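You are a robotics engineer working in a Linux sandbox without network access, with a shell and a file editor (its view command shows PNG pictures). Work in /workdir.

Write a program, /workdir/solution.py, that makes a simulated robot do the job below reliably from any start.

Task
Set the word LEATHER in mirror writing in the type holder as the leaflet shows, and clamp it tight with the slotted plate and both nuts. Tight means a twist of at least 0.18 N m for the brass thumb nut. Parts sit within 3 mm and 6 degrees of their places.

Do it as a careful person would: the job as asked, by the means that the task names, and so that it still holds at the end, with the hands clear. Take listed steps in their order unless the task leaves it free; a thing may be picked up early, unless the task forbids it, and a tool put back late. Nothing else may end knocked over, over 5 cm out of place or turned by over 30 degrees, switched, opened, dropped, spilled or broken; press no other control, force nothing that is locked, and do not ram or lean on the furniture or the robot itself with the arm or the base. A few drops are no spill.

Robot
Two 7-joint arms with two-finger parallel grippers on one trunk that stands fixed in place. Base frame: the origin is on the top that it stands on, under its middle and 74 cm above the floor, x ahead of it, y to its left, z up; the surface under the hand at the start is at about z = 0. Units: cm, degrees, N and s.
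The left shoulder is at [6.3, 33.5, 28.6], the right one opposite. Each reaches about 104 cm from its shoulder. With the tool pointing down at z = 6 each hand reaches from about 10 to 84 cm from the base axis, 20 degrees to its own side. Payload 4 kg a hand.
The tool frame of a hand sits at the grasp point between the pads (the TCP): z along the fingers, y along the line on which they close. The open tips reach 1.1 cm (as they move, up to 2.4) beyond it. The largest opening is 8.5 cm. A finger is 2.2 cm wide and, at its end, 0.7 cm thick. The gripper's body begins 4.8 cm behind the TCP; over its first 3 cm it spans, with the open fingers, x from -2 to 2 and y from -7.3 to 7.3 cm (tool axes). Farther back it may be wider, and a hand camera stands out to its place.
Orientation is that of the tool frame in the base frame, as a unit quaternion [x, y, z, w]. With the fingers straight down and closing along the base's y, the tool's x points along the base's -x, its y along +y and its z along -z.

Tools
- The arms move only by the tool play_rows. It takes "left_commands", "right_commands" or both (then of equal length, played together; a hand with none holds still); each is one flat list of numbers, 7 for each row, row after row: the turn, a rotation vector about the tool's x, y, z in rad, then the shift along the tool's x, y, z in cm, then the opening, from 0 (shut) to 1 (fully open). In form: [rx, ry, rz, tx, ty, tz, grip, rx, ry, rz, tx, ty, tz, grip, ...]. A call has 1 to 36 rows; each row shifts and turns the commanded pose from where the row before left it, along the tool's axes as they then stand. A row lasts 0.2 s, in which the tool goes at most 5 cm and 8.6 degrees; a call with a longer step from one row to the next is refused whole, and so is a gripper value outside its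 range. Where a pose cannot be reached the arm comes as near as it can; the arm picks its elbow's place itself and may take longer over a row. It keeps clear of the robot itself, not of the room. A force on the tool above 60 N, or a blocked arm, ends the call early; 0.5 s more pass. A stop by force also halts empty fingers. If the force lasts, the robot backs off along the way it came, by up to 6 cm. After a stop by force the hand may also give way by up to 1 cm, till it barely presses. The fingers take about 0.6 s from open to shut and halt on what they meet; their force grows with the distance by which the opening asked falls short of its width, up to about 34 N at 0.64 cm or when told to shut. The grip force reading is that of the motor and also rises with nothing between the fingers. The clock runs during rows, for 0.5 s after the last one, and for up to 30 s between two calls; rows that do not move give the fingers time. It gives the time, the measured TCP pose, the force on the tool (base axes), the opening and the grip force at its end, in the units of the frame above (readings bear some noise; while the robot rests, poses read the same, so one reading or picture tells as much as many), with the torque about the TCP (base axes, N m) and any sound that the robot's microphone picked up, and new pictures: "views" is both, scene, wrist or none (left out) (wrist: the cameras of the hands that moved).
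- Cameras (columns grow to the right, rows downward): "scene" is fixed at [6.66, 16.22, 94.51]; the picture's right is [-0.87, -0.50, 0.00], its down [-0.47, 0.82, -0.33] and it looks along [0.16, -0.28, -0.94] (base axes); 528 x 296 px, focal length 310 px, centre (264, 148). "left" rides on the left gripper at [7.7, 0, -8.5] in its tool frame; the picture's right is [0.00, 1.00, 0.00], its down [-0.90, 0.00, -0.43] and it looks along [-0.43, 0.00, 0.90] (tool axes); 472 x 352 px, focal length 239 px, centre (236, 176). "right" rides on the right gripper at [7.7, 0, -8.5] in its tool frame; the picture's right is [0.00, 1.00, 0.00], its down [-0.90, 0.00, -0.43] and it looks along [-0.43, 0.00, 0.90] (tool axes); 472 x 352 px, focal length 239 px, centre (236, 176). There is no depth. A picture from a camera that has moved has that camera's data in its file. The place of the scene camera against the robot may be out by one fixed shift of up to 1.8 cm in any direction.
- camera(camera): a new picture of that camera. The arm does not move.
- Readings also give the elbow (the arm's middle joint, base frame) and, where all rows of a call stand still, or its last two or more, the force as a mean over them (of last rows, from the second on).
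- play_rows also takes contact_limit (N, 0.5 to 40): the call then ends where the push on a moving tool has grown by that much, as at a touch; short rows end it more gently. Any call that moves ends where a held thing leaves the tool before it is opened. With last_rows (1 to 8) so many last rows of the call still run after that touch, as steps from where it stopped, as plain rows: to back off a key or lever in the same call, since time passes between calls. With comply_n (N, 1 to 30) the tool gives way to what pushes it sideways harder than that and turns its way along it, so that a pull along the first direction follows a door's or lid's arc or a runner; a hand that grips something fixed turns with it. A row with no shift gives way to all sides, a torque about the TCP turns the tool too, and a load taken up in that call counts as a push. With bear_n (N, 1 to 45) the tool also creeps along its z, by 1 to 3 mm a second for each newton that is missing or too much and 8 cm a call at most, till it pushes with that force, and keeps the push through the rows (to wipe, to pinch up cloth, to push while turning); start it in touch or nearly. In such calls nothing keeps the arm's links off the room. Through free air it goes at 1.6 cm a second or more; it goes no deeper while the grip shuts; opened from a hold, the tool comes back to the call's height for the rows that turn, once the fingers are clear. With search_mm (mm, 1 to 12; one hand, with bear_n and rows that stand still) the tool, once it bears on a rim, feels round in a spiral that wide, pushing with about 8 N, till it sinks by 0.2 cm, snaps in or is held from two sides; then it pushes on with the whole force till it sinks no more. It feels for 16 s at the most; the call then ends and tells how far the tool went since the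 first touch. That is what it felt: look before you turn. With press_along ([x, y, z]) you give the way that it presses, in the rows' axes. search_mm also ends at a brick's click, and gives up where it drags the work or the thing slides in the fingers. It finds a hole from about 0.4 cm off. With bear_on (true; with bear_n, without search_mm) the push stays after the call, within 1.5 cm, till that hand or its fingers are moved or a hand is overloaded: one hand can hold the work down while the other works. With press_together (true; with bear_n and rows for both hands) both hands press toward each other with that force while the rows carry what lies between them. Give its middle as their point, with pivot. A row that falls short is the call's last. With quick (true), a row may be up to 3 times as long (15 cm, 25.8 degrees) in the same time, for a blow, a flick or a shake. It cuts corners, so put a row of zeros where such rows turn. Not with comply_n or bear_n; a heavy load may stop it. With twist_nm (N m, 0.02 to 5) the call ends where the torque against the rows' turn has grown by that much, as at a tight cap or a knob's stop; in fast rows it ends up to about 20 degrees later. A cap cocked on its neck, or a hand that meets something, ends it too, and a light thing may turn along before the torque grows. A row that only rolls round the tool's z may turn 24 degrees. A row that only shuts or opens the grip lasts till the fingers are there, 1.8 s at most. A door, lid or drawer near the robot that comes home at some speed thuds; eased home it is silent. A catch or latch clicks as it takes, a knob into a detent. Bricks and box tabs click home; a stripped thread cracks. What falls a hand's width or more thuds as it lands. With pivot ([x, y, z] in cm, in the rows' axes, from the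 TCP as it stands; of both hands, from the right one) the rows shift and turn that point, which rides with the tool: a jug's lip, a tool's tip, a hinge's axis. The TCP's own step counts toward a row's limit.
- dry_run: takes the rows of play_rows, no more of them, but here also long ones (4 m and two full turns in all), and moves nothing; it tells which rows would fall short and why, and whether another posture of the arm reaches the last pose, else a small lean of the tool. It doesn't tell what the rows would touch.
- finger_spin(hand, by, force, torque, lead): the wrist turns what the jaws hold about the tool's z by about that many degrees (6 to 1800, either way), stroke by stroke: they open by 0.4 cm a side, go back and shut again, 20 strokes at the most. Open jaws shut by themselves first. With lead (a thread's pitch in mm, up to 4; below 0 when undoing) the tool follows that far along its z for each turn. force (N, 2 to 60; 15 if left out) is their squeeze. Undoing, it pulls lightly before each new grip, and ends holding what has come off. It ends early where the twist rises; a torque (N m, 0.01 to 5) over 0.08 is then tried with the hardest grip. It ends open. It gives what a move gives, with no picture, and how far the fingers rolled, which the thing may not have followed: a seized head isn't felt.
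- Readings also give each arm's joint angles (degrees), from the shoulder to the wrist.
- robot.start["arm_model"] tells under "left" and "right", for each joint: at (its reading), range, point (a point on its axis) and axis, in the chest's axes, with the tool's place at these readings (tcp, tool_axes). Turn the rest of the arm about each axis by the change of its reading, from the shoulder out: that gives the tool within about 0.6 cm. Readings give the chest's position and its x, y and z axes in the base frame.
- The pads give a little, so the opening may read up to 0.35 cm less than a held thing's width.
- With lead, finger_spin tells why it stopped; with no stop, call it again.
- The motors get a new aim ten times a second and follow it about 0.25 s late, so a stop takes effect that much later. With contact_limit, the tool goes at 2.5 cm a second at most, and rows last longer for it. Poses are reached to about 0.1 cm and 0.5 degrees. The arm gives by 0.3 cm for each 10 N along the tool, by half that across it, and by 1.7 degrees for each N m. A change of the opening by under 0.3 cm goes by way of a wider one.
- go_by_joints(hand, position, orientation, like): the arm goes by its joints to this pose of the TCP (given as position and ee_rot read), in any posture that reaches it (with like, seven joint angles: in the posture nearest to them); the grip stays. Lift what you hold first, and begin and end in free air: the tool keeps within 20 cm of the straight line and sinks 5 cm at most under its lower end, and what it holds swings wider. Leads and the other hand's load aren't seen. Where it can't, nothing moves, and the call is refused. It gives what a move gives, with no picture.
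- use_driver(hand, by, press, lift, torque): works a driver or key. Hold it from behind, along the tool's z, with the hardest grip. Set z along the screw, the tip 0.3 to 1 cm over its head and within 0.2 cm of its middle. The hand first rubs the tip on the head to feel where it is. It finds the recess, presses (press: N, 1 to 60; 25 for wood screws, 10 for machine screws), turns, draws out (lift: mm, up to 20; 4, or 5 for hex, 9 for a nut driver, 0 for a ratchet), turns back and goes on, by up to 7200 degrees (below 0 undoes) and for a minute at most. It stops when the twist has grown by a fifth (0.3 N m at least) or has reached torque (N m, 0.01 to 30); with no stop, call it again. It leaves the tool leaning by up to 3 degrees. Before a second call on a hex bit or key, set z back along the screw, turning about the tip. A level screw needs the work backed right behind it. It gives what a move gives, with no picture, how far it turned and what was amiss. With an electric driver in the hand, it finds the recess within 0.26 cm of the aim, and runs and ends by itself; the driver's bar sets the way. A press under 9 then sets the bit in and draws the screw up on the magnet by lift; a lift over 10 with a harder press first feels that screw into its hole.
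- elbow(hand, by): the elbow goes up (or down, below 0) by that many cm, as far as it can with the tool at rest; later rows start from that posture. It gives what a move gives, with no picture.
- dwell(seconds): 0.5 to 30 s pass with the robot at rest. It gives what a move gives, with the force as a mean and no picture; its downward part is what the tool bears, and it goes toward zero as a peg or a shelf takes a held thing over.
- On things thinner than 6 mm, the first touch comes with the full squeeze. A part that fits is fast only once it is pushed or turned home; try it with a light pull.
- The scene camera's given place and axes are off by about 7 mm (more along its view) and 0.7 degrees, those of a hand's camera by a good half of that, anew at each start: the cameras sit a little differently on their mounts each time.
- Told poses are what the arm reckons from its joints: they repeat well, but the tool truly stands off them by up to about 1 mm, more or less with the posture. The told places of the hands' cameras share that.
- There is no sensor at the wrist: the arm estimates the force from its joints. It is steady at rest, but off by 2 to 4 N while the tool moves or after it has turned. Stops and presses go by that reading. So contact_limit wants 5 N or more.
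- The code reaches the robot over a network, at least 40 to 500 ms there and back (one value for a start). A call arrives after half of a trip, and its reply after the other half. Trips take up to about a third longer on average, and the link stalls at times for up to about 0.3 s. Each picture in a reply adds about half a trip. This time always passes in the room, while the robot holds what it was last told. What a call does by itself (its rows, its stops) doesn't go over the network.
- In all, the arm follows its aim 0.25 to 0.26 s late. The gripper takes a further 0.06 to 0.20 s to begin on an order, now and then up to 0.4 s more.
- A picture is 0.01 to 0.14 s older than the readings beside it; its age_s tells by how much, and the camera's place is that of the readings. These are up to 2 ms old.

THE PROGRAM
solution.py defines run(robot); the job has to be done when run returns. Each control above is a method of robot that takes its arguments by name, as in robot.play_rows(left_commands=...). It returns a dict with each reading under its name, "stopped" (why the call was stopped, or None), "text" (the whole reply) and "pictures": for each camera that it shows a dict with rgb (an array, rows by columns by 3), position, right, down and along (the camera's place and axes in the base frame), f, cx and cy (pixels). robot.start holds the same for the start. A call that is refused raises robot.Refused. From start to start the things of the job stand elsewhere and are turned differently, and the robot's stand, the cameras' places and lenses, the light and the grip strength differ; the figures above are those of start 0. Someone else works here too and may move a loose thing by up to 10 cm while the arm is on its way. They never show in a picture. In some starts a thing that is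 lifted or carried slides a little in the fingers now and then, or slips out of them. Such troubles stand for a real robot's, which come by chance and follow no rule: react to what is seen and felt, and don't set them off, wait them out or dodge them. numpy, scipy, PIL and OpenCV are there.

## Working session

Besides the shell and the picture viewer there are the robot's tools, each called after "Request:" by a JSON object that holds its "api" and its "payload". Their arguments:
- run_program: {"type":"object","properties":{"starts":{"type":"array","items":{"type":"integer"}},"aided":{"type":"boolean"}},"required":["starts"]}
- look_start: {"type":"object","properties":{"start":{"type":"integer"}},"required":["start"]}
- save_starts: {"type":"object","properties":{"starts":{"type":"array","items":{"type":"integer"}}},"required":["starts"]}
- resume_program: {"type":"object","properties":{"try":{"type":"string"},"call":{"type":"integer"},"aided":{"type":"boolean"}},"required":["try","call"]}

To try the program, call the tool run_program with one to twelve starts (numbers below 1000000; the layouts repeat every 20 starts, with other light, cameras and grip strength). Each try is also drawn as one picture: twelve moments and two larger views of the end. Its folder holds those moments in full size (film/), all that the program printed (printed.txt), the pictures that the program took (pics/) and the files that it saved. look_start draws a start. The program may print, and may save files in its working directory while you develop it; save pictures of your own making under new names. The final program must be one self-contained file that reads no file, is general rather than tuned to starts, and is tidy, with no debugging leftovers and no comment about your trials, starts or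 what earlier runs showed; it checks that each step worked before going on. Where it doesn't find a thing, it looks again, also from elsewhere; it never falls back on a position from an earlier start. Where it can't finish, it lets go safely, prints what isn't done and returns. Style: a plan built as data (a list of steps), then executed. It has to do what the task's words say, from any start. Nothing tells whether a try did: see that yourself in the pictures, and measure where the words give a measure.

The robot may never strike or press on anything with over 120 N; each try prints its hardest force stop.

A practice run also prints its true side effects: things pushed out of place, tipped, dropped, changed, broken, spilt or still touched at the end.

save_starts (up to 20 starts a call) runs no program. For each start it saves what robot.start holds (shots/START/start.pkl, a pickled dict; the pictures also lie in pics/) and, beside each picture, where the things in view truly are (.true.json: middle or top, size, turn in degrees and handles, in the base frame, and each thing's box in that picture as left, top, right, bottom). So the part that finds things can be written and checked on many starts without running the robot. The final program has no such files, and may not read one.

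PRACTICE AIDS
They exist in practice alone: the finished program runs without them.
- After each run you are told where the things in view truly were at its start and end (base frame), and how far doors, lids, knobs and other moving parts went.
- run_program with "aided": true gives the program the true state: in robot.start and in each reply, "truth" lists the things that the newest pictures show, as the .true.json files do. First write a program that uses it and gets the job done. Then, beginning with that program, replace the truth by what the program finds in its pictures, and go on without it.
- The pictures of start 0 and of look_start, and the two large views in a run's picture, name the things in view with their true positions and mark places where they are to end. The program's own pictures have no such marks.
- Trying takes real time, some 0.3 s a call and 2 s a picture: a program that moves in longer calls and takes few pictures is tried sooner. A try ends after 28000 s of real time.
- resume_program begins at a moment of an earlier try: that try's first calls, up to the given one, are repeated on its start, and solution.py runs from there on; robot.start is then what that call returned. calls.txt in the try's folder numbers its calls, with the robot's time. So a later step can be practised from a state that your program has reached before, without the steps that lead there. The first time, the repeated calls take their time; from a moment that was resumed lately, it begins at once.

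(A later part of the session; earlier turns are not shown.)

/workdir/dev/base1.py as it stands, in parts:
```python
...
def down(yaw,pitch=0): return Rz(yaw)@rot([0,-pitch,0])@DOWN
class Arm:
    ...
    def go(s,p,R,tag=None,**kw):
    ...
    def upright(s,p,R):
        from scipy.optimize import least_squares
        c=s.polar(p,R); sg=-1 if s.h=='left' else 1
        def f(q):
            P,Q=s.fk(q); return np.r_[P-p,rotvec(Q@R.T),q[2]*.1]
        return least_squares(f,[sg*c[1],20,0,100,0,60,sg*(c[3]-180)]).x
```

```bash
cd /workdir; ls runs; cat runs/006*/printed.txt | cut -c1-260
```

```text
002_start1
003_start16
004_start16
005_start16
006_start0
006_start4
006_start7
left None [54.24 -2.41 38.  ] err [0. 0. 0.] [0. 0. 0.] q [ 34.  47.  -9.  22.   7. 111. 142.] elb [32. 16. 57.] t 1.1 []
right None [ 31.73 -33.47  38.  ] err [0. 0. 0.] [0. 0. 0.] q [ -98.  -28.  -56.   99.  -23.   97. -138.] elb [  8. -13.  66.] t 2.1 []
STOP stopped in row 6 (right hand): the arm was blocked (upper arm on something outside); the commanded pose is now the measured one
right over [ 36. -18.  38.] err [-0.12 -1.44  0.66] [ -0.21  -0.86 -32.24] q [-42.  11. -80.  89.  12.  89. 110.] elb [ 11. -39.  70.] t 11.8 ['the right upper arm leant on something, up to 43 N', 'hardest press of base, trunk or arm so far: 41 N', 'stops so f
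left over [36. 18. 38.] err [-0.02  0.06  0.02] [-0.03  0.04 -0.01] q [ 16.   3. -11.  90.   1.  87. 153.] elb [ 8. 33. 71.] t 14.4 ['the right upper arm leant on something, up to 28 N', 'hardest press of base, trunk or arm so far: 41 N', 'stops so far: 1']
like [ 25.13  11.51   0.    76.39   0.    92.09 134.87]
joints [23.2, 11.7, -2.5, 76.3, 0.5, 92.2, 134.4] [14.01, 30.18, 69.79] 16.2 None
like [ 25.05  11.48  -0.    76.43   0.01  92.1  134.95]
joints [22.8, 11.5, -3.0, 76.4, 0.6, 91.9, 134.1] [13.91, -30.3, 69.82] 20.5 None
right None [ 50. -30.  62.] err [0. 0. 0.] [0. 0. 0.] q [13. -9.  7. 73.  2. 71. -1.] elb [  0. -35.  70.] t 25.2 ['hardest press of base, trunk or arm so far: 41 N', 'stops so far: 1']
left survey [37. 25. 20.] err [-0.06  0.03  0.01] [0.04 0.08 0.02] q [ 19.  10.   6. 118.  -1.  52.  87.] elb [13. 31. 70.] t 27.8 ['hardest press of base, trunk or arm so far: 41 N', 'stops so far: 1']
left survey [36.  8. 20.] err [-0.01 -0.07  0.05] [-0.24 -0.17  0.14] q [ 39.  18.  -1. 106.   0.  56.  70.] elb [17. 25. 69.] t 29.8 ['hardest press of base, trunk or arm so far: 41 N', 'stops so far: 1']
left survey [24.  8. 20.] err [0.04 0.14 0.07] [ 0.01  0.14 -0.03] q [ 52.   8.  -1. 120.   0.  52.  26.] elb [10. 29. 70.] t 31.7 ['hardest press of base, trunk or arm so far: 41 N', 'stops so far: 1']
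left survey [20.  3. 20.] err [-0.11 -0.02 -0.13] [ 0.3  -0.04 -0.18] q [ 64.  16.   6. 110.  -9.  62. -33.] elb [12. 23. 69.] t 34.5 ['hardest press of base, trunk or arm so far: 41 N', 'stops so far: 1']
left holder [22.6   3.63 15.11] err [ 0.11 -0.01  0.02] [-0.33  0.17 -0.13] q [ 72.  17.  15. 120.  -6.  44. -73.] elb [10. 22. 69.] t 36.6 ['hardest press of base, trunk or arm so far: 41 N', 'stops so far: 1']
left holder [25.23  4.22 12.71] err [-0.05  0.03  0.03] [0.24 0.02 0.2 ] q [ 53.  33.  -2. 102.  -1.  65.  -5.] elb [20. 15. 64.] t 39.5 ['hardest press of base, trunk or arm so far: 41 N', 'stops so far: 1']
left holder [26.35  8.22  9.28] err [-0.02 -0.03 -0.02] [-0.14  0.03 -0.21] q [ 37.  24. -17. 127.  14.  31.  46.] elb [20. 23. 67.] t 42.3 ['hardest press of base, trunk or arm so far: 41 N', 'stops so far: 1']
left holder [26.52  5.05 19.  ] err [ 0.06 -0.    0.03] [ 0.01 -0.26 -0.06] q [ 25.  18. -36. 114.  13.  53.  92.] elb [17. 29. 69.] t 44.6 ['hardest press of base, trunk or arm so far: 41 N', 'stops so far: 1']
left holder [25.18  4.43 11.87] err [-0.08 -0.08 -0.05] [0.15 0.13 0.17] q [ 53.  18. -20. 135.  58.  26.  76.] elb [14. 23. 68.] t 47.0 ['hardest press of base, trunk or arm so far: 41 N', 'stops so far: 1']
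left None [25.1   4.36 11.82] err [0. 0. 0.] [0. 0. 0.] q [ 53.  18. -20. 135.  58.  26.  76.] elb [14. 23. 69.] t 48.3 ['hardest press of base, trunk or arm so far: 41 N', 'stops so far: 1']
left fingers [25.1   4.36 11.82] err [0.08 0.04 0.03] [-0.02 -0.01  0.02] q [ 53.  18. -20. 135.  58.  26.  76.] elb [14. 23. 69.] t 49.5 ['hardest press of base, trunk or arm so far: 41 N', 'stops so far: 1']
left None [25.19  4.4  11.85] err [0. 0. 0.] [0. 0. 0.] q [ 53.  18. -20. 135.  58.  26.  76.] elb [14. 23. 69.] t 50.7 ['hardest press of base, trunk or arm so far: 41 N', 'stops so far: 1']
left fingers [25.19  4.4  11.85] err [-0.02 -0.03  0.02] [-0.   -0.   -0.01] q [ 53.  18. -20. 135.  58.  26.  76.] elb [14. 23. 69.] t 51.9 ['hardest press of base, trunk or arm so far: 41 N', 'stops so far: 1']
left None [50. 30. 62.] err [0. 0. 0.] [0. 0. 0.] q [10. -9.  5. 73.  1. 71. -1.] elb [-0. 35. 70.] t 57.5 ['hardest press of base, trunk or arm so far: 41 N', 'stops so far: 1']
right survey [ 37. -25.  20.] err [ 0.03 -0.08 -0.13] [-0.01  0.   -0.2 ] q [ 22.  10.  10. 118.  -2.  52.  88.] elb [ 13. -31.  70.] t 61.1 ['hardest press of base, trunk or arm so far: 41 N', 'stops so far: 1']
right survey [36. -8. 20.] err [-0.01  0.07  0.02] [-0.16 -0.03  0.08] q [ 42.  18.   2. 106.  -0.  56.  71.] elb [ 16. -25.  69.] t 63.1 ['hardest press of base, trunk or arm so far: 41 N', 'stops so far: 1']
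right survey [24. -8. 20.] err [-0.01 -0.06  0.09] [0.11 0.03 0.25] q [ 55.   8.   2. 120.  -0.  52.  26.] elb [ 10. -29.  70.] t 65.0 ['hardest press of base, trunk or arm so far: 41 N', 'stops so far: 1']
right survey [20. -3. 20.] err [ 0.04  0.1  -0.01] [-0.05  0.16 -0.16] q [ 66.  16.   8. 110. -10.  62. -32.] elb [ 11. -22.  69.] t 67.8 ['hardest press of base, trunk or arm so far: 41 N', 'stops so far: 1']
right holder [22.6   5.37 15.11] err [-0.02 -0.02  0.02] [ 0.26 -0.04  0.08] q [ 78.  25.  16. 106.  -9.  49. -77.] elb [ 10. -15.  66.] t 69.9 ['hardest press of base, trunk or arm so far: 41 N', 'stops so far: 1']
right holder [25.23  4.78 12.71] err [0.01 0.01 0.02] [-0.2  -0.16 -0.11] q [ 59.  41.  -2.  85.  -2.  74. -10.] elb [ 21. -10.  60.] t 72.8 ['hardest press of base, trunk or arm so far: 41 N', 'stops so far: 1']
right holder [26.35  0.78  9.28] err [ 0.04 -0.05 -0.03] [ 0.13  0.26 -0.07] q [ 46.  31. -17. 113.  14.  38.  38.] elb [ 21. -18.  65.] t 75.5 ['hardest press of base, trunk or arm so far: 41 N', 'stops so far: 1']
right holder [26.52  3.95 19.  ] err [-0.07  0.03  0.03] [-0.16 -0.34 -0.09] q [ 38.  26. -33. 100.  17.  58.  82.] elb [ 21. -22.  66.] t 78.1 ['hardest press of base, trunk or arm so far: 41 N', 'stops so far: 1']
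right holder [25.18  4.57 11.87] err [-0.03 -0.01 -0.02] [0.06 0.21 0.05] q [ 55.  27. -26. 120.  54.  36.  78.] elb [ 17. -18.  66.] t 80.4 ['hardest press of base, trunk or arm so far: 41 N', 'stops so far: 1']
right None [25.15  4.56 11.85] err [0. 0. 0.] [0. 0. 0.] q [ 55.  27. -26. 120.  54.  36.  78.] elb [ 17. -18.  66.] t 81.8 ['hardest press of base, trunk or arm so far: 41 N', 'stops so far: 1']
right fingers [25.15  4.56 11.85] err [0.   0.01 0.04] [ 0.02 -0.01 -0.03] q [ 55.  27. -26. 120.  54.  36.  78.] elb [ 17. -18.  66.] t 83.0 ['hardest press of base, trunk or arm so far: 41 N', 'stops so far: 1']
right None [25.16  4.57 11.89] err [0. 0. 0.] [0. 0. 0.] q [ 55.  27. -26. 120.  54.  36.  78.] elb [ 17. -18.  66.] t 84.4 ['hardest press of base, trunk or arm so far: 41 N', 'stops so far: 1']
right fingers [25.16  4.57 11.89] err [ 0.03  0.03 -0.05] [-0.    0.01 -0.  ] q [ 55.  27. -26. 120.  54.  36.  78.] elb [ 17. -18.  66.] t 85.6 ['hardest press of base, trunk or arm so far: 41 N', 'stops so far: 1']
right None [ 50. -30.  62.] err [0. 0. 0.] [0. 0. 0.] q [12. -8.  6. 72.  2. 71. -1.] elb [  0. -35.  70.] t 91.2 ['hardest press of base, trunk or arm so far: 41 N', 'stops so far: 1']
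left None [36.43  9.32 38.  ] err [0. 0. 0.] [0. 0. 0.] q [ 25.  10. -16.  82.   3.  88. 139.] elb [13. 30. 70.] t 0.8 []
right None [ 45.89 -29.06  38.  ] err [0. 0. 0.] [0. 0. 0.] q [-35.  20. -59.  78.  17.  91. 158.] elb [ 17. -42.  68.] t 2.2 []
right over [ 36. -18.  38.] err [0.03 0.01 0.04] [-0.05  0.03 -0.05] q [-29.   9. -64.  89.   8.  88. 145.] elb [ 11. -36.  70.] t 4.2 []
left over [36. 18. 38.] err [-0.04  0.05  0.04] [-0.02  0.03 -0.03] q [ 16.   3. -11.  90.   1.  87. 153.] elb [ 8. 33. 71.] t 5.8 []
like [ 25.09  11.49  -0.    76.42  -0.    92.08 134.92]
joints [22.9, 11.7, -2.6, 76.2, 0.4, 92.2, 134.5] [14.02, 30.19, 69.8] 7.9 None
like [ 25.1   11.5    0.    76.43   0.    92.08 134.9 ]
joints [23.1, 11.6, -2.8, 76.3, 0.8, 92.1, 134.4] [13.99, -30.21, 69.79] 11.6 None
right None [ 50. -30.  62.] err [0. 0. 0.] [0. 0. 0.] q [13. -9.  7. 73.  2. 70. -1.] elb [  0. -35.  70.] t 16.4 []
left survey [37. 25. 20.] err [-0.06 -0.01  0.01] [ 0.08 -0.03 -0.16] q [ 19.  10.   6. 118.  -1.  52.  87.] elb [13. 31. 70.] t 19.1 []
left survey [36.  8. 20.] err [ 0.03 -0.06  0.1 ] [-0.02 -0.06  0.37] q [ 39.  18.  -1. 106.   1.  56.  69.] elb [16. 25. 69.] t 21.2 []
left survey [24.  8. 20.] err [ 0.05  0.01 -0.01] [-0.11 -0.04 -0.29] q [ 52.   8.  -2. 120.   0.  52.  26.] elb [10. 29. 70.] t 23.3 []
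left survey [20.  3. 20.] err [-0.01  0.03 -0.04] [ 0.16  0.26 -0.02] q [ 64.  16.   6. 110.  -9.  62. -33.] elb [12. 23. 69.] t 26.1 []
left holder [27.6  -6.37 15.11] err [0.07 0.01 0.1 ] [-0.04 -0.07  0.05] q [ 72.  29.  16. 100. -10.  52. -72.] elb [13. 14. 65.] t 28.4 []
left holder [30.23 -5.78 12.71] err [-0.03 -0.01 -0.04] [-0.18  0.07  0.2 ] q [54. 45. -4. 78.  0. 78. -8.] elb [24.  9. 58.] t 31.5 []
left holder [31.35 -1.78  9.28] err [0.   0.02 0.02] [ 0.35 -0.22 -0.02] q [ 42.  34. -18. 106.  15.  42.  42.] elb [24. 18. 64.] t 34.4 []
left holder [31.52 -4.95 19.  ] err [0.06 0.05 0.02] [-0.35  0.1  -0.19] q [ 32.  31. -36.  94.  20.  61.  86.] elb [25. 22. 65.] t 37.1 []
left holder [30.18 -5.57 11.87] err [-0.04  0.01  0.04] [0.03 0.05 0.16] q [ 47.  30. -29. 116.  55.  37.  84.] elb [21. 18. 65.] t 39.5 []
left None [30.14 -5.55 11.91] err [0. 0. 0.] [0. 0. 0.] q [ 47.  30. -29. 116.  55.  37.  84.] elb [21. 18. 65.] t 41.5 []
left fingers [30.14 -5.55 11.91] err [-0.   -0.    0.01] [0.   0.02 0.03] q [ 47.  30. -29. 116.  55.  37.  84.] elb [21. 18. 65.] t 42.9 []
left None [30.14 -5.56 11.92] err [0. 0. 0.] [0. 0. 0.] q [ 47.  30. -29. 116.  55.  37.  84.] elb [21. 18. 65.] t 44.4 []
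left fingers [30.14 -5.56 11.92] err [ 0.02 -0.01 -0.03] [ 0.   -0.    0.01] q [ 47.  30. -29. 116.  55.  37.  84.] elb [21. 18. 65.] t 45.7 []
left None [50. 30. 62.] err [0. 0. 0.] [0. 0. 0.] q [ 6. -8.  2. 73.  0. 71.  0.] elb [-0. 34. 70.] t 51.4 []
right survey [ 37. -25.  20.] err [ 0.01  0.14 -0.09] [0.05 0.18 0.01] q [ 23.  10.  11. 118.  -2.  53.  89.] elb [ 13. -31.  70.] t 55.1 []
right survey [36. -8. 20.] err [ 0.06  0.1  -0.  ] [-0.12 -0.31  0.08] q [ 40.  18.   1. 106.   0.  56.  70.] elb [ 16. -25.  69.] t 57.2 []
right survey [24. -8. 20.] err [-0.02 -0.1   0.09] [ 0.05  0.2  -0.25] q [ 54.   8.   0. 120.  -0.  52.  26.] elb [ 10. -29.  70.] t 59.3 []
right survey [20. -3. 20.] err [-0.05 -0.01 -0.  ] [ 0.14 -0.04  0.17] q [ 65.  16.   8. 110.  -9.  62. -32.] elb [ 11. -23.  69.] t 62.1 []
right holder [27.6  -4.63 15.11] err [ 0.02  0.03 -0.05] [-0.16 -0.12 -0.06] q [ 67.  19.  18. 117.  -8.  45. -64.] elb [ 12. -20.  68.] t 64.4 []
right holder [30.23 -5.22 12.71] err [-0.01 -0.03  0.01] [0.17 0.09 0.13] q [50. 35.  1. 98. -0. 67.  2.] elb [ 22. -15.  63.] t 67.5 []
right holder [31.35 -9.22  9.28] err [0.02 0.03 0.04] [-0.31  0.25 -0.21] q [ 31.  26. -15. 122.  12.  34.  55.] elb [ 22. -24.  66.] t 70.4 []
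right holder [31.52 -6.05 19.  ] err [-0.07 -0.04 -0.01] [ 0.27 -0.04 -0.08] q [ 22.  19. -32. 110.  12.  54. 101.] elb [ 19. -29.  68.] t 73.2 []
right holder [30.18 -5.43 11.87] err [0.   0.01 0.03] [-0.09 -0.07  0.02] q [ 46.  19. -16. 133.  56.  22.  88.] elb [ 16. -24.  69.] t 75.7 []
right None [30.18 -5.42 11.9 ] err [0. 0. 0.] [0. 0. 0.] q [ 46.  19. -16. 133.  56.  22.  88.] elb [ 16. -24.  69.] t 77.2 []
right fingers [30.18 -5.42 11.9 ] err [ 0.03 -0.   -0.04] [ 0.01  0.01 -0.03] q [ 46.  19. -16. 134.  56.  22.  88.] elb [ 16. -24.  68.] t 78.5 []
right None [30.21 -5.43 11.86] err [0. 0. 0.] [0. 0. 0.] q [ 46.  19. -16. 134.  56.  22.  88.] elb [ 16. -24.  68.] t 79.8 []
right fingers [30.21 -5.43 11.86] err [ 0.01 -0.02  0.01] [-0.01  0.01  0.01] q [ 46.  19. -16. 134.  56.  22.  88.] elb [ 16. -24.  68.] t 81.1 []
right None [ 50. -30.  62.] err [0. 0. 0.] [0. 0. 0.] q [ 6. -8.  2. 73. -0. 71.  0.] elb [ -0. -34.  70.] t 86.8 []
left None [36.65  8.29 38.  ] err [0. 0. 0.] [0. 0. 0.] q [ 23.  12. -20.  80.   4.  88. 137.] elb [14. 30. 70.] t 0.8 []
right None [ 41.08 -35.68  38.  ] err [0. 0. 0.] [0. 0. 0.] q [  20.    5.   27.   88.   -2.   87. -173.] elb [ 10. -32.  70.] t 1.8 []
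right over [ 36. -18.  38.] err [0.03 0.03 0.15] [ 0.02 -0.27 -0.09] q [ 20.   3.  -8.  90.   0.  87. 153.] elb [  8. -33.  71.] t 12.5 []
left over [36. 18. 38.] err [-0.   -0.03  0.03] [-0.02  0.01  0.04] q [ 12.   4. -16.  90.   1.  87. 152.] elb [ 8. 33. 71.] t 14.2 []
like [ 25.06  11.5   -0.    76.43  -0.    92.07 134.93]
joints [23.7, 11.7, -1.6, 76.2, 0.1, 92.3, 134.7] [14.0, 30.11, 69.79] 16.1 None
like [ 25.1   11.52   0.    76.43  -0.    92.06 134.91]
joints [23.8, 11.6, -1.5, 76.4, 0.1, 92.1, 134.8] [13.89, -30.1, 69.79] 17.9 None
right None [ 50. -30.  62.] err [0. 0. 0.] [0. 0. 0.] q [14. -9.  8. 73.  2. 71. -2.] elb [  0. -35.  70.] t 22.5 []
left survey [37. 25. 20.] err [-0.05  0.04  0.06] [-0.29 -0.14  0.  ] q [ 20.   9.   6. 118.  -2.  52.  88.] elb [13. 31. 70.] t 25.2 []
left survey [36.  8. 20.] err [ 0.04 -0.07 -0.06] [ 0.48  0.07 -0.11] q [ 39.  18.  -1. 106.   1.  56.  70.] elb [17. 25. 69.] t 27.1 []
left survey [24.  8. 20.] err [-0.02  0.01 -0.  ] [-0.12 -0.25  0.15] q [ 53.   8.  -1. 120.   0.  52.  25.] elb [10. 29. 70.] t 29.0 []
left survey [20.  3. 20.] err [0.03 0.04 0.02] [ 0.05  0.26 -0.01] q [ 64.  16.   7. 110.  -9.  62. -33.] elb [12. 23. 69.] t 31.7 []
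left holder [17.6   3.63 15.11] err [0.01 0.01 0.01] [-0.31 -0.05 -0.25] q [ 78.  14.  12. 124.  -5.  42. -83.] elb [ 9. 23. 69.] t 33.9 []
left holder [20.23  4.22 12.71] err [-0.01 -0.03 -0.  ] [0.19 0.21 0.08] q [ 56.  31.  -5. 107.  -2.  63. -10.] elb [18. 15. 65.] t 36.8 []
left holder [21.35  8.22  9.28] err [-0.01 -0.05  0.05] [-0.33 -0.26  0.11] q [ 44.  21. -17. 132.  13.  28.  38.] elb [17. 23. 68.] t 39.5 []
left holder [21.52  5.05 19.  ] err [ 0.02  0.02 -0.1 ] [0.27 0.24 0.01] q [ 30.  14. -36. 118.  11.  52.  88.] elb [15. 28. 70.] t 42.0 []
left holder [20.18  4.43 11.87] err [-0.08 -0.   -0.  ] [ 0.    0.01 -0.22] q [ 61.  17. -23. 137.  58.  29.  66.] elb [12. 23. 69.] t 44.3 []
left None [20.1   4.43 11.87] err [0. 0. 0.] [0. 0. 0.] q [ 61.  17. -23. 137.  58.  29.  66.] elb [12. 23. 69.] t 46.2 []
left fingers [20.1   4.43 11.87] err [ 0.02  0.01 -0.04] [-0.01  0.01 -0.03] q [ 61.  18. -23. 137.  58.  29.  66.] elb [13. 22. 69.] t 47.4 []
left None [20.12  4.44 11.83] err [0. 0. 0.] [0. 0. 0.] q [ 61.  17. -24. 137.  57.  29.  66.] elb [12. 23. 69.] t 48.5 []
left fingers [20.12  4.44 11.83] err [-0.02  0.02  0.05] [0.01 0.   0.  ] q [ 61.  17. -24. 137.  58.  29.  66.] elb [13. 22. 69.] t 49.8 []
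left None [50. 30. 62.] err [0. 0. 0.] [0. 0. 0.] q [14. -9.  8. 72.  2. 71. -2.] elb [ 0. 35. 70.] t 55.3 []
right survey [ 37. -25.  20.] err [-0.08 -0.03 -0.08] [-0.02  0.16 -0.04] q [ 20.  10.   7. 118.  -2.  53.  87.] elb [ 13. -31.  70.] t 58.9 []
right survey [36. -8. 20.] err [0.04 0.02 0.05] [ 0.16 -0.15  0.12] q [ 40.  18.   1. 106.  -0.  56.  71.] elb [ 16. -25.  69.] t 60.9 []
right survey [24. -8. 20.] err [ 0.02 -0.02 -0.02] [ 0.05  0.17 -0.12] q [ 58.   8.   5. 120.  -1.  52.  27.] elb [ 10. -28.  70.] t 62.8 []
right survey [20. -3. 20.] err [0.03 0.01 0.02] [-0.2  -0.28 -0.25] q [ 67.  16.  10. 110. -10.  62. -33.] elb [ 11. -22.  69.] t 65.5 []
right holder [17.6   5.37 15.11] err [-0.11 -0.01 -0.03] [-0.09  0.18  0.25] q [ 86.  24.  18. 109. -10.  49. -83.] elb [  8. -16.  67.] t 67.6 []
right holder [20.23  4.78 12.71] err [ 0.08 -0.03  0.05] [ 0.26 -0.19 -0.08] q [ 64.  38.  -3.  91.  -4.  70. -14.] elb [ 18. -10.  62.] t 70.5 []
right holder [21.35  0.78  9.28] err [-0.05  0.03 -0.03] [-0.1   0.11  0.11] q [ 54.  28. -16. 117.  12.  36.  32.] elb [ 18. -17.  66.] t 73.2 []
right holder [21.52  3.95 19.  ] err [-0.   -0.01  0.04] [-0.22 -0.02  0.01] q [ 43.  24. -34. 104.  16.  57.  77.] elb [ 19. -22.  67.] t 75.8 []
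right holder [20.18  4.57 11.87] err [ 0.05  0.04 -0.04] [-0.01  0.04  0.05] q [ 64.  26. -25. 122.  53.  38.  71.] elb [ 15. -17.  66.] t 78.1 []
right None [20.23  4.6  11.83] err [0. 0. 0.] [0. 0. 0.] q [ 63.  26. -25. 122.  53.  38.  71.] elb [ 15. -17.  66.] t 79.9 []
right fingers [20.23  4.6  11.83] err [0.   0.01 0.03] [ 0.    0.01 -0.02] q [ 63.  26. -25. 122.  53.  38.  71.] elb [ 15. -17.  66.] t 81.2 []
right None [20.23  4.61 11.86] err [0. 0. 0.] [0. 0. 0.] q [ 63.  26. -25. 122.  53.  38.  71.] elb [ 15. -17.  67.] t 82.5 []
right fingers [20.23  4.61 11.86] err [-0.02 -0.03  0.02] [ 0.01 -0.01  0.01] q [ 63.  26. -25. 122.  53.  38.  71.] elb [ 15. -17.  67.] t 83.7 []
right None [ 50. -30.  62.] err [0. 0. 0.] [0. 0. 0.] q [18. -9. 11. 73.  4. 71. -2.] elb [ -0. -36.  70.] t 89.2 []
```

```bash
cd /workdir
cat dev/base1.py > solution.py; cat >> solution.py <<'E'
def print(*a):
    with open('log.txt','a') as f: f.write(' '.join(str(x) for x in a)+'\n')
def run(robot):
    shots=[]; L=Arm(robot,'left',shots); R=Arm(robot,'right',shots)
    T={t['name']:t for t in robot.start['truth']}
    bx,by=T['type board']['centre'][:2]; O=np.array([round((bx-11.5)/5)*5,round((by+.5)/5)*5-.5,2.2])
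    def parkpose(a):
        sg=1 if a.h=='left' else -1
        return np.array([52,30*sg,60.]),down(180-4*sg,-45)
    def park(a): a.go(*parkpose(a))
    def view(a,target,yaw,tilt,dist,tag,off=-12):
        Q=down(yaw,tilt); an=np.radians(25.5+off)
        a.go(np.array(target)-Q@np.array([-np.sin(an),0,np.cos(an)])*dist-Q@CAM_P,Q,tag)
    for a in(L,R):
        p,Q=parkpose(a); q=a.upright(p,Q); print('like',q)
        try:
            r=robot.go_by_joints(hand=a.h,position=list(p),orientation=list(Rot.from_matrix(Q).as_quat()),like=list(q)); a.last=r
            print('joints',r[a.h+'_joint angles'],r[a.h+'_elbow'],r['time'],r['stopped']); a.p,a.R=p,Q
        except robot.Refused as e: print('refused',e); return
    for a,sg in((L,1),(R,-1)):
        a.go([34,14*sg,38],down(30*sg),'over')
        a.go([34,-6*sg,38],down(10*sg),'over')
        for yaw,tilt,dist in((-20,20,18),(20,0,26),(70,0,16),(130,20,19),(200,0,22)):
            view(a,O,yaw*sg,tilt,dist,'holder')
        a.go([20,3*sg,20],down(160*sg,10),'survey')
        a.go([24,8*sg,20],down(100*sg),'survey')
        a.go([38,8*sg,20],down(70*sg),'survey')
        a.go([38,25*sg,20],down(80*sg),'survey')
        park(a)
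    r=robot.camera(camera='scene'); shots.append(dict(pic=r['pictures']['scene'],tag='scene',hand='scene',truth=r['truth']))
    pickle.dump(shots,open('shots.pkl','wb'))
E
```

```text
(no output)
```

Request:
{"api": "run_program", "payload": {"starts": [20,21,22,24,26,27,31,32,35,37,38,39], "aided": true}}

```text
start 20: the program ran to its end; ended at 82 s after 27 calls; force stops 0; side effects: none; picture: runs/007_start20/film.png
truly, at the start (base frame, cm): letter l type middle [22.9, -25.7, 1.4], turned -76.0 degrees; letter e type middle [39.0, -25.7, 1.4], turned -81.0 degrees; letter a type middle [29.2, -11.5, 1.4], turned -95.0 degrees; letter t type middle [39.8, 21.6, 1.4], turned 116.0 degrees; letter h type middle [37.2, -16.1, 1.4], turned -32.0 degrees; letter e type middle [21.9, -11.6, 1.4], turned 95.0 degrees; letter r type middle [17.7, -22.2, 1.4], turned -138.0 degrees; slotted plate middle [25.0, 21.5, 1.7], turned 10.0 degrees; brass thumb nut middle [17.3, -15.9, 0.6], turned 64.0 degrees; brass thumb nut middle [18.4, -0.1, 0.6], turned 171.0 degrees; letter v type middle [33.8, 0.1, 2.0], turned -90.0 degrees; letter m type middle [39.2, 6.7, 2.0], turned -90.0 degrees; leaflet middle [54.8, 10.1, 13.3], turned -87.0 degrees; type board middle [36.5, 4.5, 0.5], turned -90.0 degrees
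truly, at the end (base frame, cm): letter l type middle [22.9, -25.7, 1.4], turned -76.0 degrees; letter e type middle [39.0, -25.7, 1.4], turned -81.0 degrees; letter a type middle [29.2, -11.5, 1.4], turned -95.0 degrees; letter t type middle [39.8, 21.6, 1.4], turned 116.0 degrees; letter h type middle [37.2, -16.1, 1.4], turned -32.0 degrees; letter e type middle [21.9, -11.6, 1.4], turned 95.0 degrees; letter r type middle [17.7, -22.2, 1.4], turned -138.0 degrees; slotted plate middle [25.0, 21.5, 1.7], turned 10.0 degrees; brass thumb nut middle [17.3, -15.9, 0.6], turned 64.0 degrees; brass thumb nut middle [18.4, -0.1, 0.6], turned 171.0 degrees

start 21: the program ran to its end; ended at 80 s after 27 calls; force stops 0; side effects: none; picture: runs/007_start21/film.png
truly, at the start (base frame, cm): letter l type middle [41.0, -15.9, 1.4], turned -82.0 degrees; letter e type middle [34.3, -12.5, 1.4], turned -105.0 degrees; letter a type middle [44.1, -19.8, 1.4], turned -39.0 degrees; letter t type middle [43.0, 18.4, 1.4], turned -54.0 degrees; letter h type middle [23.6, 18.7, 1.4], turned -2.0 degrees; letter e type middle [29.6, -12.0, 1.4], turned 1.0 degrees; letter r type middle [24.3, -6.8, 1.4], turned 86.0 degrees; slotted plate middle [37.0, 23.5, 1.7], turned 0.0 degrees; brass thumb nut middle [21.3, -25.3, 0.6], turned 107.0 degrees; brass thumb nut middle [17.9, 0.3, 0.6], turned -142.0 degrees; letter m type middle [44.2, 6.7, 2.0], turned -90.0 degrees; letter v type middle [38.8, 0.1, 2.0], turned -90.0 degrees; type board middle [41.5, 4.5, 0.5], turned -90.0 degrees; leaflet middle [62.2, 9.7, 13.3], turned -89.0 degrees; plate rest middle [37.0, 23.5, 0.7], turned -90.0 degrees
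truly, at the end (base frame, cm): letter l type middle [41.0, -15.9, 1.4], turned -82.0 degrees; letter e type middle [34.3, -12.5, 1.4], turned -105.0 degrees; letter a type middle [44.1, -19.8, 1.4], turned -39.0 degrees; letter t type middle [43.0, 18.4, 1.4], turned -54.0 degrees; letter h type middle [23.6, 18.7, 1.4], turned -2.0 degrees; letter e type middle [29.6, -12.0, 1.4], turned 1.0 degrees; letter r type middle [24.3, -6.8, 1.4], turned 86.0 degrees; slotted plate middle [37.0, 23.5, 1.7], turned 0.0 degrees; brass thumb nut middle [21.3, -25.3, 0.6], turned 107.0 degrees; brass thumb nut middle [17.9, 0.3, 0.6], turned -142.0 degrees

start 22: the program crashed; ended at 0 s after 0 calls; force stops 0; side effects: none; picture: runs/007_start22/film.png
truly, at the start (base frame, cm): letter l type middle [16.6, 7.5, 1.4], turned -111.0 degrees; letter e type middle [38.9, -21.4, 1.4], turned -109.0 degrees; letter a type middle [33.8, -4.6, 1.4], turned -153.0 degrees; letter t type middle [43.6, -15.6, 1.4], turned -136.0 degrees; letter h type middle [36.3, 31.7, 1.4], turned 110.0 degrees; letter e type middle [31.4, -27.2, 1.4], turned 23.0 degrees; letter r type middle [34.0, 11.3, 1.4], turned 142.0 degrees; slotted plate middle [33.6, 22.4, 1.7], turned 0.0 degrees; brass thumb nut middle [30.4, -19.3, 0.6], turned -50.0 degrees; brass thumb nut middle [21.4, -6.5, 0.6], turned 132.0 degrees; plate rest middle [33.6, 22.4, 0.7], turned -90.0 degrees; white stiffener frame middle [34.0, 38.7, 1.5], turned 0.0 degrees; zip rest middle [34.0, 42.0, 0.7], turned -90.0 degrees; black zip middle [34.0, 45.3, 1.7], turned 0.0 degrees; letter v type middle [38.8, -4.9, 2.0], turned -90.0 degrees; leaflet middle [59.4, -1.6, 13.3], turned -92.0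 degrees
truly, at the end (base frame, cm): letter l type middle [16.6, 7.5, 1.4], turned -111.0 degrees; letter e type middle [38.9, -21.4, 1.4], turned -109.0 degrees; letter a type middle [33.8, -4.6, 1.4], turned -153.0 degrees; letter t type middle [43.6, -15.6, 1.4], turned -136.0 degrees; letter h type middle [36.3, 31.7, 1.4], turned 110.0 degrees; letter e type middle [31.4, -27.2, 1.4], turned 23.0 degrees; letter r type middle [34.0, 11.3, 1.4], turned 142.0 degrees; slotted plate middle [33.6, 22.4, 1.7], turned 0.0 degrees; brass thumb nut middle [30.4, -19.3, 0.6], turned -50.0 degrees; brass thumb nut middle [21.4, -6.5, 0.6], turned 132.0 degrees; plate rest middle [33.6, 22.4, 0.7], turned -90.0 degrees; white stiffener frame middle [34.0, 38.7, 1.5], turned 0.0 degrees; zip rest middle [34.0, 42.0, 0.7], turned -90.0 degrees; black zip middle [34.0, 45.3, 1.7], turned 0.0 degrees; letter v type middle [38.8, -4.9, 2.0], turned -90.0 degrees; leaflet middle [59.4, -1.6, 13.3], turned -92.0 degrees
Traceback (most recent call last):
  File "solution.py", line 68, in run
    bx,by=T['type board']['centre'][:2]; O=np.array([round((bx-11.5)/5)*5,round((by+.5)/5)*5-.5,2.2])
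          ~^^^^^^^^^^^^^^
KeyError: 'type board'

start 24: the program ran to its end; ended at 77 s after 27 calls; force stops 0; side effects: none; picture: runs/007_start24/film.png
truly, at the start (base frame, cm): letter l type middle [13.9, -6.8, 1.4], turned 80.0 degrees; letter e type middle [23.2, -2.3, 1.4], turned 20.0 degrees; letter a type middle [49.3, 2.6, 1.4], turned -163.0 degrees; letter t type middle [33.4, -29.0, 1.4], turned 13.0 degrees; letter h type middle [32.8, -23.1, 1.4], turned -6.0 degrees; letter e type middle [32.9, 8.0, 0.7], turned 16.0 degrees; letter r type middle [33.9, 24.1, 1.4], turned 12.0 degrees; slotted plate middle [36.7, 14.2, 1.7], turned 1.0 degrees; brass thumb nut middle [21.5, -7.9, 0.6], turned 6.0 degrees; brass thumb nut middle [48.2, -20.6, 0.6], turned 145.0 degrees; plate rest middle [36.7, 14.2, 0.7], turned -89.0 degrees; letter m type middle [44.2, -3.3, 2.0], turned -90.0 degrees; letter v type middle [38.8, -9.9, 2.0], turned -90.0 degrees; leaflet middle [62.1, -6.6, 13.3], turned -89.0 degrees; type board middle [41.5, -5.5, 0.5], turned -90.0 degrees; white stiffener frame middle [34.0, 33.7, 1.5], turned 0.0 degrees
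truly, at the end (base frame, cm): letter l type middle [13.9, -6.8, 1.4], turned 80.0 degrees; letter e type middle [23.2, -2.3, 1.4], turned 20.0 degrees; letter a type middle [49.3, 2.6, 1.4], turned -163.0 degrees; letter t type middle [33.4, -29.0, 1.4], turned 13.0 degrees; letter h type middle [32.8, -23.1, 1.4], turned -6.0 degrees; letter e type middle [32.9, 8.0, 0.7], turned 16.0 degrees; letter r type middle [33.9, 24.1, 1.4], turned 12.0 degrees; slotted plate middle [36.7, 14.2, 1.7], turned 1.0 degrees; brass thumb nut middle [21.5, -7.9, 0.6], turned 6.0 degrees; brass thumb nut middle [48.2, -20.6, 0.6], turned 145.0 degrees

start 26: the program ran to its end; ended at 81 s after 27 calls; force stops 0; side effects: none; picture: runs/007_start26/film.png
truly, at the start (base frame, cm): letter l type middle [19.5, -8.4, 1.4], turned 170.0 degrees; letter e type middle [28.6, -25.1, 1.4], turned 87.0 degrees; letter a type middle [15.7, -1.9, 1.4], turned -151.0 degrees; letter t type middle [24.8, 28.0, 1.4], turned 167.0 degrees; letter h type middle [29.9, 5.5, 1.4], turned -106.0 degrees; letter e type middle [26.5, -18.7, 1.4], turned 166.0 degrees; letter r type middle [37.0, -26.5, 1.4], turned 103.0 degrees; slotted plate middle [21.9, 16.7, 1.7], turned 8.0 degrees; brass thumb nut middle [20.7, -21.3, 0.6], turned -50.0 degrees; brass thumb nut middle [36.4, -16.5, 0.6], turned 17.0 degrees; leaflet middle [54.4, -12.7, 13.3], turned -95.0 degrees; letter m type middle [39.2, 1.7, 2.0], turned -90.0 degrees; letter v type middle [33.8, -4.9, 2.0], turned -90.0 degrees; type board middle [36.5, -0.5, 0.5], turned -90.0 degrees
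truly, at the end (base frame, cm): letter l type middle [19.5, -8.4, 1.4], turned 170.0 degrees; letter e type middle [28.6, -25.1, 1.4], turned 87.0 degrees; letter a type middle [15.7, -1.9, 1.4], turned -151.0 degrees; letter t type middle [24.8, 28.0, 1.4], turned 167.0 degrees; letter h type middle [29.9, 5.5, 1.4], turned -106.0 degrees; letter e type middle [26.5, -18.7, 1.4], turned 166.0 degrees; letter r type middle [37.0, -26.5, 1.4], turned 103.0 degrees; slotted plate middle [21.9, 16.7, 1.7], turned 8.0 degrees; brass thumb nut middle [20.7, -21.3, 0.6], turned -50.0 degrees; brass thumb nut middle [36.4, -16.5, 0.6], turned 17.0 degrees

start 27: the program ran to its end; ended at 78 s after 27 calls; force stops 0; side effects: none; picture: runs/007_start27/film.png
truly, at the start (base frame, cm): letter l type middle [29.0, -16.5, 1.4], turned -132.0 degrees; letter e type middle [37.3, 30.7, 1.4], turned -138.0 degrees; letter a type middle [12.8, 1.7, 1.4], turned -11.0 degrees; letter t type middle [27.7, -11.8, 1.4], turned -40.0 degrees; letter h type middle [37.4, -11.8, 1.4], turned -54.0 degrees; letter e type middle [38.5, 17.8, 1.4], turned 9.0 degrees; letter r type middle [11.9, 7.4, 1.4], turned 90.0 degrees; slotted plate middle [25.6, 21.3, 1.7], turned -10.0 degrees; brass thumb nut middle [12.8, -12.8, 0.6], turned -8.0 degrees; brass thumb nut middle [3.6, -10.6, 0.6], turned -4.0 degrees; leaflet middle [50.9, 4.5, 13.3], turned -90.0 degrees; letter m type middle [34.2, 6.7, 2.0], turned -90.0 degrees; type board middle [31.5, 4.5, 0.5], turned -90.0 degrees; letter v type middle [28.8, 0.1, 2.0], turned -90.0 degrees; plate rest middle [25.6, 21.3, 0.7], turned -100.0 degrees
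truly, at the end (base frame, cm): letter l type middle [29.0, -16.5, 1.4], turned -132.0 degrees; letter e type middle [37.3, 30.7, 1.4], turned -138.0 degrees; letter a type middle [12.8, 1.7, 1.4], turned -11.0 degrees; letter t type middle [27.7, -11.8, 1.4], turned -40.0 degrees; letter h type middle [37.4, -11.8, 1.4], turned -54.0 degrees; letter e type middle [38.5, 17.8, 1.4], turned 9.0 degrees; letter r type middle [11.9, 7.4, 1.4], turned 90.0 degrees; slotted plate middle [25.6, 21.3, 1.7], turned -10.0 degrees; brass thumb nut middle [12.8, -12.8, 0.6], turned -8.0 degrees; brass thumb nut middle [3.6, -10.6, 0.6], turned -4.0 degrees

start 31: the program ran to its end; ended at 79 s after 27 calls; force stops 0; side effects: none; picture: runs/007_start31/film.png
truly, at the start (base frame, cm): letter l type middle [39.9, 6.9, 2.0], turned -96.0 degrees; letter e type middle [17.5, -8.8, 1.4], turned 13.0 degrees; letter a type middle [23.5, 3.1, 1.4], turned 136.0 degrees; letter t type middle [35.9, -8.1, 1.4], turned 1.0 degrees; letter h type middle [20.9, -1.7, 1.4], turned 168.0 degrees; letter e type middle [41.0, -14.7, 1.4], turned -149.0 degrees; letter r type middle [42.0, -19.3, 1.4], turned -95.0 degrees; slotted plate middle [30.9, 29.1, 1.7], turned -19.0 degrees; brass thumb nut middle [26.1, -12.6, 0.6], turned 64.0 degrees; brass thumb nut middle [32.3, -13.8, 0.6], turned 1.0 degrees; letter m type middle [45.5, 8.3, 2.0], turned -96.0 degrees; type board middle [42.6, 6.3, 0.5], turned -96.0 degrees; letter v type middle [39.5, 2.2, 2.0], turned -96.0 degrees; leaflet middle [60.8, -0.4, 13.3], turned -88.0 degrees; plate rest middle [30.9, 29.1, 0.7], turned -109.0 degrees; white stiffener frame middle [34.0, 43.7, 1.5],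 turned 0.0 degrees
truly, at the end (base frame, cm): letter l type middle [39.9, 6.9, 2.0], turned -96.0 degrees; letter e type middle [17.5, -8.8, 1.4], turned 13.0 degrees; letter a type middle [23.5, 3.1, 1.4], turned 136.0 degrees; letter t type middle [35.9, -8.1, 1.4], turned 1.0 degrees; letter h type middle [20.9, -1.7, 1.4], turned 168.0 degrees; letter e type middle [41.0, -14.7, 1.4], turned -149.0 degrees; letter r type middle [42.0, -19.3, 1.4], turned -95.0 degrees; slotted plate middle [30.9, 29.1, 1.7], turned -19.0 degrees; brass thumb nut middle [26.1, -12.6, 0.6], turned 64.0 degrees; brass thumb nut middle [32.3, -13.8, 0.6], turned 1.0 degrees

start 32: the program ran to its end; ended at 78 s after 27 calls; force stops 0; side effects: none; picture: runs/007_start32/film.png
truly, at the start (base frame, cm): letter l type middle [22.6, 18.9, 1.4], turned -176.0 degrees; letter e type middle [40.1, 32.1, 1.4], turned 150.0 degrees; letter a type middle [34.0, -0.1, 1.4], turned -102.0 degrees; letter t type middle [48.0, 15.0, 1.4], turned -112.0 degrees; letter h type middle [32.5, 16.4, 1.6], turned 121.0 degrees; letter e type middle [34.4, 6.2, 1.4], turned -56.0 degrees; letter r type middle [17.7, 6.7, 1.4], turned 91.0 degrees; slotted plate middle [35.8, 24.8, 1.7], turned -11.0 degrees; brass thumb nut middle [28.8, -20.9, 0.6], turned 86.0 degrees; brass thumb nut middle [14.2, -3.7, 0.6], turned 147.0 degrees; letter v type middle [38.8, 0.1, 2.0], turned -90.0 degrees; white stiffener frame middle [34.0, 43.7, 1.5], turned 0.0 degrees; zip rest middle [34.0, 47.0, 0.7], turned -90.0 degrees; black zip middle [34.0, 50.3, 1.7], turned 0.0 degrees; plate rest middle [35.8, 24.8, 0.7], turned -101.0 degrees; type board middle [41.5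, 4.5, 0.5], turned -90.0 degrees
truly, at the end (base frame, cm): letter l type middle [22.6, 18.9, 1.4], turned -176.0 degrees; letter e type middle [40.1, 32.1, 1.4], turned 150.0 degrees; letter a type middle [34.0, -0.1, 1.4], turned -102.0 degrees; letter t type middle [48.0, 15.0, 1.4], turned -112.0 degrees; letter h type middle [32.5, 16.4, 1.6], turned 121.0 degrees; letter e type middle [34.4, 6.2, 1.4], turned -56.0 degrees; letter r type middle [17.7, 6.7, 1.4], turned 91.0 degrees; slotted plate middle [35.8, 24.8, 1.7], turned -11.0 degrees; brass thumb nut middle [28.8, -20.9, 0.6], turned 86.0 degrees; brass thumb nut middle [14.2, -3.7, 0.6], turned 147.0 degrees

start 35: the program ran to its end; ended at 78 s after 27 calls; force stops 0; side effects: none; picture: runs/007_start35/film.png
truly, at the start (base frame, cm): letter l type middle [22.3, 7.7, 1.4], turned 15.0 degrees; letter e type middle [42.2, 24.3, 1.4], turned -66.0 degrees; letter a type middle [34.2, -25.2, 1.4], turned 29.0 degrees; letter t type middle [34.3, -3.9, 1.4], turned 152.0 degrees; letter h type middle [25.5, -14.7, 1.4], turned 57.0 degrees; letter e type middle [42.6, -19.8, 1.4], turned 153.0 degrees; letter r type middle [38.2, -10.1, 1.4], turned 180.0 degrees; slotted plate middle [28.2, 24.4, 1.7], turned -13.0 degrees; brass thumb nut middle [27.3, -20.3, 0.6], turned -81.0 degrees; brass thumb nut middle [37.8, -19.4, 0.6], turned 25.0 degrees; letter v type middle [38.8, 0.1, 2.0], turned -90.0 degrees; letter m type middle [44.2, 6.7, 2.0], turned -90.0 degrees; type board middle [41.5, 4.5, 0.5], turned -90.0 degrees; leaflet middle [60.2, 0.9, 13.3], turned -88.0 degrees; plate rest middle [28.2, 24.4, 0.7], turned -103.0 degrees
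truly, at the end (base frame, cm): letter l type middle [22.3, 7.7, 1.4], turned 15.0 degrees; letter e type middle [42.2, 24.3, 1.4], turned -66.0 degrees; letter a type middle [34.2, -25.2, 1.4], turned 29.0 degrees; letter t type middle [34.3, -3.9, 1.4], turned 152.0 degrees; letter h type middle [25.5, -14.7, 1.4], turned 57.0 degrees; letter e type middle [42.6, -19.8, 1.4], turned 153.0 degrees; letter r type middle [38.2, -10.1, 1.4], turned 180.0 degrees; slotted plate middle [28.2, 24.4, 1.7], turned -13.0 degrees; brass thumb nut middle [27.3, -20.3, 0.6], turned -81.0 degrees; brass thumb nut middle [37.8, -19.4, 0.6], turned 25.0 degrees

start 37: the program ran to its end; ended at 85 s after 27 calls; force stops 0; side effects: none; picture: runs/007_start37/film.png
truly, at the start (base frame, cm): letter l type middle [13.1, -2.3, 1.4], turned 32.0 degrees; letter e type middle [32.6, 21.3, 1.4], turned 63.0 degrees; letter a type middle [20.5, -24.7, 1.4], turned -135.0 degrees; letter t type middle [7.6, 10.5, 1.4], turned -11.0 degrees; letter h type middle [40.2, -15.6, 1.4], turned -17.0 degrees; letter e type middle [28.2, 29.0, 1.4], turned 119.0 degrees; letter r type middle [33.3, -10.1, 1.4], turned -127.0 degrees; slotted plate middle [17.4, 22.3, 1.7], turned 9.0 degrees; brass thumb nut middle [9.0, -14.1, 0.6], turned -114.0 degrees; brass thumb nut middle [30.2, -14.8, 0.6], turned 17.0 degrees; leaflet middle [50.9, 9.6, 13.3], turned -89.0 degrees; letter m type middle [34.2, 6.7, 2.0], turned -90.0 degrees; letter v type middle [28.8, 0.1, 2.0], turned -90.0 degrees; type board middle [31.5, 4.5, 0.5], turned -90.0 degrees
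truly, at the end (base frame, cm): letter l type middle [13.1, -2.3, 1.4], turned 32.0 degrees; letter e type middle [32.6, 21.3, 1.4], turned 63.0 degrees; letter a type middle [20.5, -24.7, 1.4], turned -135.0 degrees; letter t type middle [7.6, 10.5, 1.4], turned -11.0 degrees; letter h type middle [40.2, -15.6, 1.4], turned -17.0 degrees; letter e type middle [28.2, 29.0, 1.4], turned 119.0 degrees; letter r type middle [33.3, -10.1, 1.4], turned -127.0 degrees; slotted plate middle [17.4, 22.3, 1.7], turned 9.0 degrees; brass thumb nut middle [9.0, -14.1, 0.6], turned -114.0 degrees; brass thumb nut middle [30.2, -14.8, 0.6], turned 17.0 degrees

start 38: the program ran to its end; ended at 80 s after 27 calls; force stops 0; side effects: none; picture: runs/007_start38/film.png
truly, at the start (base frame, cm): letter a type middle [33.8, -11.2, 1.4], turned -173.0 degrees; letter e type middle [29.6, -12.7, 1.4], turned 84.0 degrees; slotted plate middle [25.4, 23.4, 1.7], turned -17.0 degrees; brass thumb nut middle [34.6, -25.4, 0.6], turned -162.0 degrees; leaflet middle [50.5, 5.6, 13.3], turned -89.0 degrees; type board middle [31.5, 4.5, 0.5], turned -90.0 degrees
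truly, at the end (base frame, cm): letter e type middle [18.1, 35.1, 1.4], turned -101.0 degrees; letter a type middle [33.8, -11.2, 1.4], turned -173.0 degrees; letter e type middle [29.6, -12.7, 1.4], turned 84.0 degrees; slotted plate middle [25.4, 23.4, 1.7], turned -17.0 degrees; brass thumb nut middle [34.6, -25.4, 0.6], turned -162.0 degrees

start 39: the program ran to its end; ended at 77 s after 27 calls; force stops 0; side effects: none; picture: runs/007_start39/film.png
truly, at the start (base frame, cm): letter l type middle [47.6, 30.8, 1.4], turned -23.0 degrees; letter e type middle [16.8, 14.5, 1.4], turned 135.0 degrees; letter a type middle [21.7, 0.6, 1.4], turned -80.0 degrees; letter t type middle [42.8, -16.5, 1.4], turned -68.0 degrees; letter h type middle [29.4, -22.1, 1.4], turned 30.0 degrees; letter e type middle [34.9, 0.3, 1.4], turned -17.0 degrees; letter r type middle [34.2, 9.9, 1.4], turned -31.0 degrees; slotted plate middle [35.1, 24.7, 1.7], turned 4.0 degrees; brass thumb nut middle [40.9, -10.3, 0.6], turned 128.0 degrees; brass thumb nut middle [36.0, -17.4, 0.6], turned 31.0 degrees; letter v type middle [38.8, 0.1, 2.0], turned -90.0 degrees; leaflet middle [60.3, 5.9, 13.3], turned -91.0 degrees; type board middle [41.5, 4.5, 0.5], turned -90.0 degrees; plate rest middle [35.1, 24.7, 0.7], turned -86.0 degrees; letter m type middle [44.2, 6.7, 2.0], turned -90.0 degrees; white stiffener frame middle [34.0, 43.7, 1.5], turned 0.0 degrees
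truly, at the end (base frame, cm): letter l type middle [47.6, 30.8, 1.4], turned -23.0 degrees; letter e type middle [16.8, 14.5, 1.4], turned 135.0 degrees; letter a type middle [21.7, 0.6, 1.4], turned -80.0 degrees; letter t type middle [42.8, -16.5, 1.4], turned -68.0 degrees; letter h type middle [29.4, -22.1, 1.4], turned 30.0 degrees; letter e type middle [34.9, 0.3, 1.4], turned -17.0 degrees; letter r type middle [34.2, 9.9, 1.4], turned -31.0 degrees; slotted plate middle [35.1, 24.7, 1.7], turned 4.0 degrees; brass thumb nut middle [40.9, -10.3, 0.6], turned 128.0 degrees; brass thumb nut middle [36.0, -17.4, 0.6], turned 31.0 degrees
```

```bash
cd /workdir; grep -h -E "joints|STOP|refused" runs/007*/log.txt | cut -c1-160; df -h . | tail -1
```

```text
joints [4.2, -6.9, 1.0, 75.4, -0.5, 66.6, 1.1] [1.01, 33.93, 70.4] 7.3 None
joints [0.1, -6.9, -2.4, 75.5, -1.5, 66.2, 1.6] [0.99, -33.5, 70.4] 14.9 None
joints [6.5, -7.0, 2.8, 75.5, 0.0, 66.5, 0.3] [0.99, 34.09, 70.4] 7.7 None
joints [-0.4, -6.6, -3.0, 74.9, -1.2, 67.0, 1.3] [1.1, -33.49, 70.42] 16.5 None
joints [2.9, -7.0, 0.0, 75.6, -1.0, 66.3, 1.3] [0.91, 33.8, 70.31] 7.8 None
joints [-1.2, -6.7, -3.4, 75.3, -1.8, 66.5, 1.8] [1.01, -33.41, 70.39] 15.7 None
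joints [3.8, -6.8, 0.5, 75.3, -0.5, 66.7, 0.9] [1.09, 33.88, 70.4] 7.9 None
joints [6.4, -6.8, 2.6, 75.2, 0.0, 66.9, 0.3] [1.2, -34.1, 70.39] 17.2 None
joints [4.0, -7.1, 0.6, 75.6, -0.3, 66.3, 0.6] [0.9, 33.89, 70.29] 7.8 None
joints [5.6, -6.8, 2.0, 75.3, -0.2, 66.7, 0.6] [1.11, -34.0, 70.39] 16.4 None
joints [1.7, -6.8, -1.2, 75.2, -1.0, 66.7, 0.9] [1.0, 33.7, 70.39] 7.7 None
joints [4.0, -7.0, 0.5, 75.5, -0.2, 66.3, 0.4] [1.0, -33.9, 70.41] 16.4 None
joints [4.1, -7.0, 0.8, 75.6, -0.6, 66.3, 0.9] [0.9, 33.9, 70.29] 8.4 None
joints [3.0, -6.8, -0.2, 75.3, -0.4, 66.6, 0.6] [1.0, -33.81, 70.39] 16.1 None
joints [4.9, -6.9, 1.5, 75.5, -0.4, 66.5, 0.8] [1.02, 34.02, 70.4] 7.5 None
joints [1.4, -6.8, -1.6, 75.2, -0.8, 66.6, 1.1] [0.99, -33.68, 70.4] 14.8 None
joints [2.7, -6.8, -0.3, 75.2, -0.7, 66.8, 1.0] [1.11, 33.8, 70.4] 7.7 None
joints [1.7, -6.8, -1.1, 75.2, -1.2, 66.7, 1.1] [1.0, -33.71, 70.4] 15.4 None
joints [3.9, -6.8, 0.7, 75.1, -0.6, 66.9, 1.1] [1.1, 33.91, 70.41] 8.1 None
joints [0.3, -6.7, -2.2, 75.1, -1.7, 66.7, 1.5] [1.1, -33.6, 70.4] 15.5 None
joints [0.3, -7.0, -2.5, 75.7, -1.0, 66.1, 1.0] [0.8, 33.61, 70.28] 7.3 None
joints [3.6, -7.0, 0.3, 75.6, -0.6, 66.2, 0.9] [0.88, -33.9, 70.29] 15.2 None
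/dev/vda        252G  1.8G   80G   3% /
```

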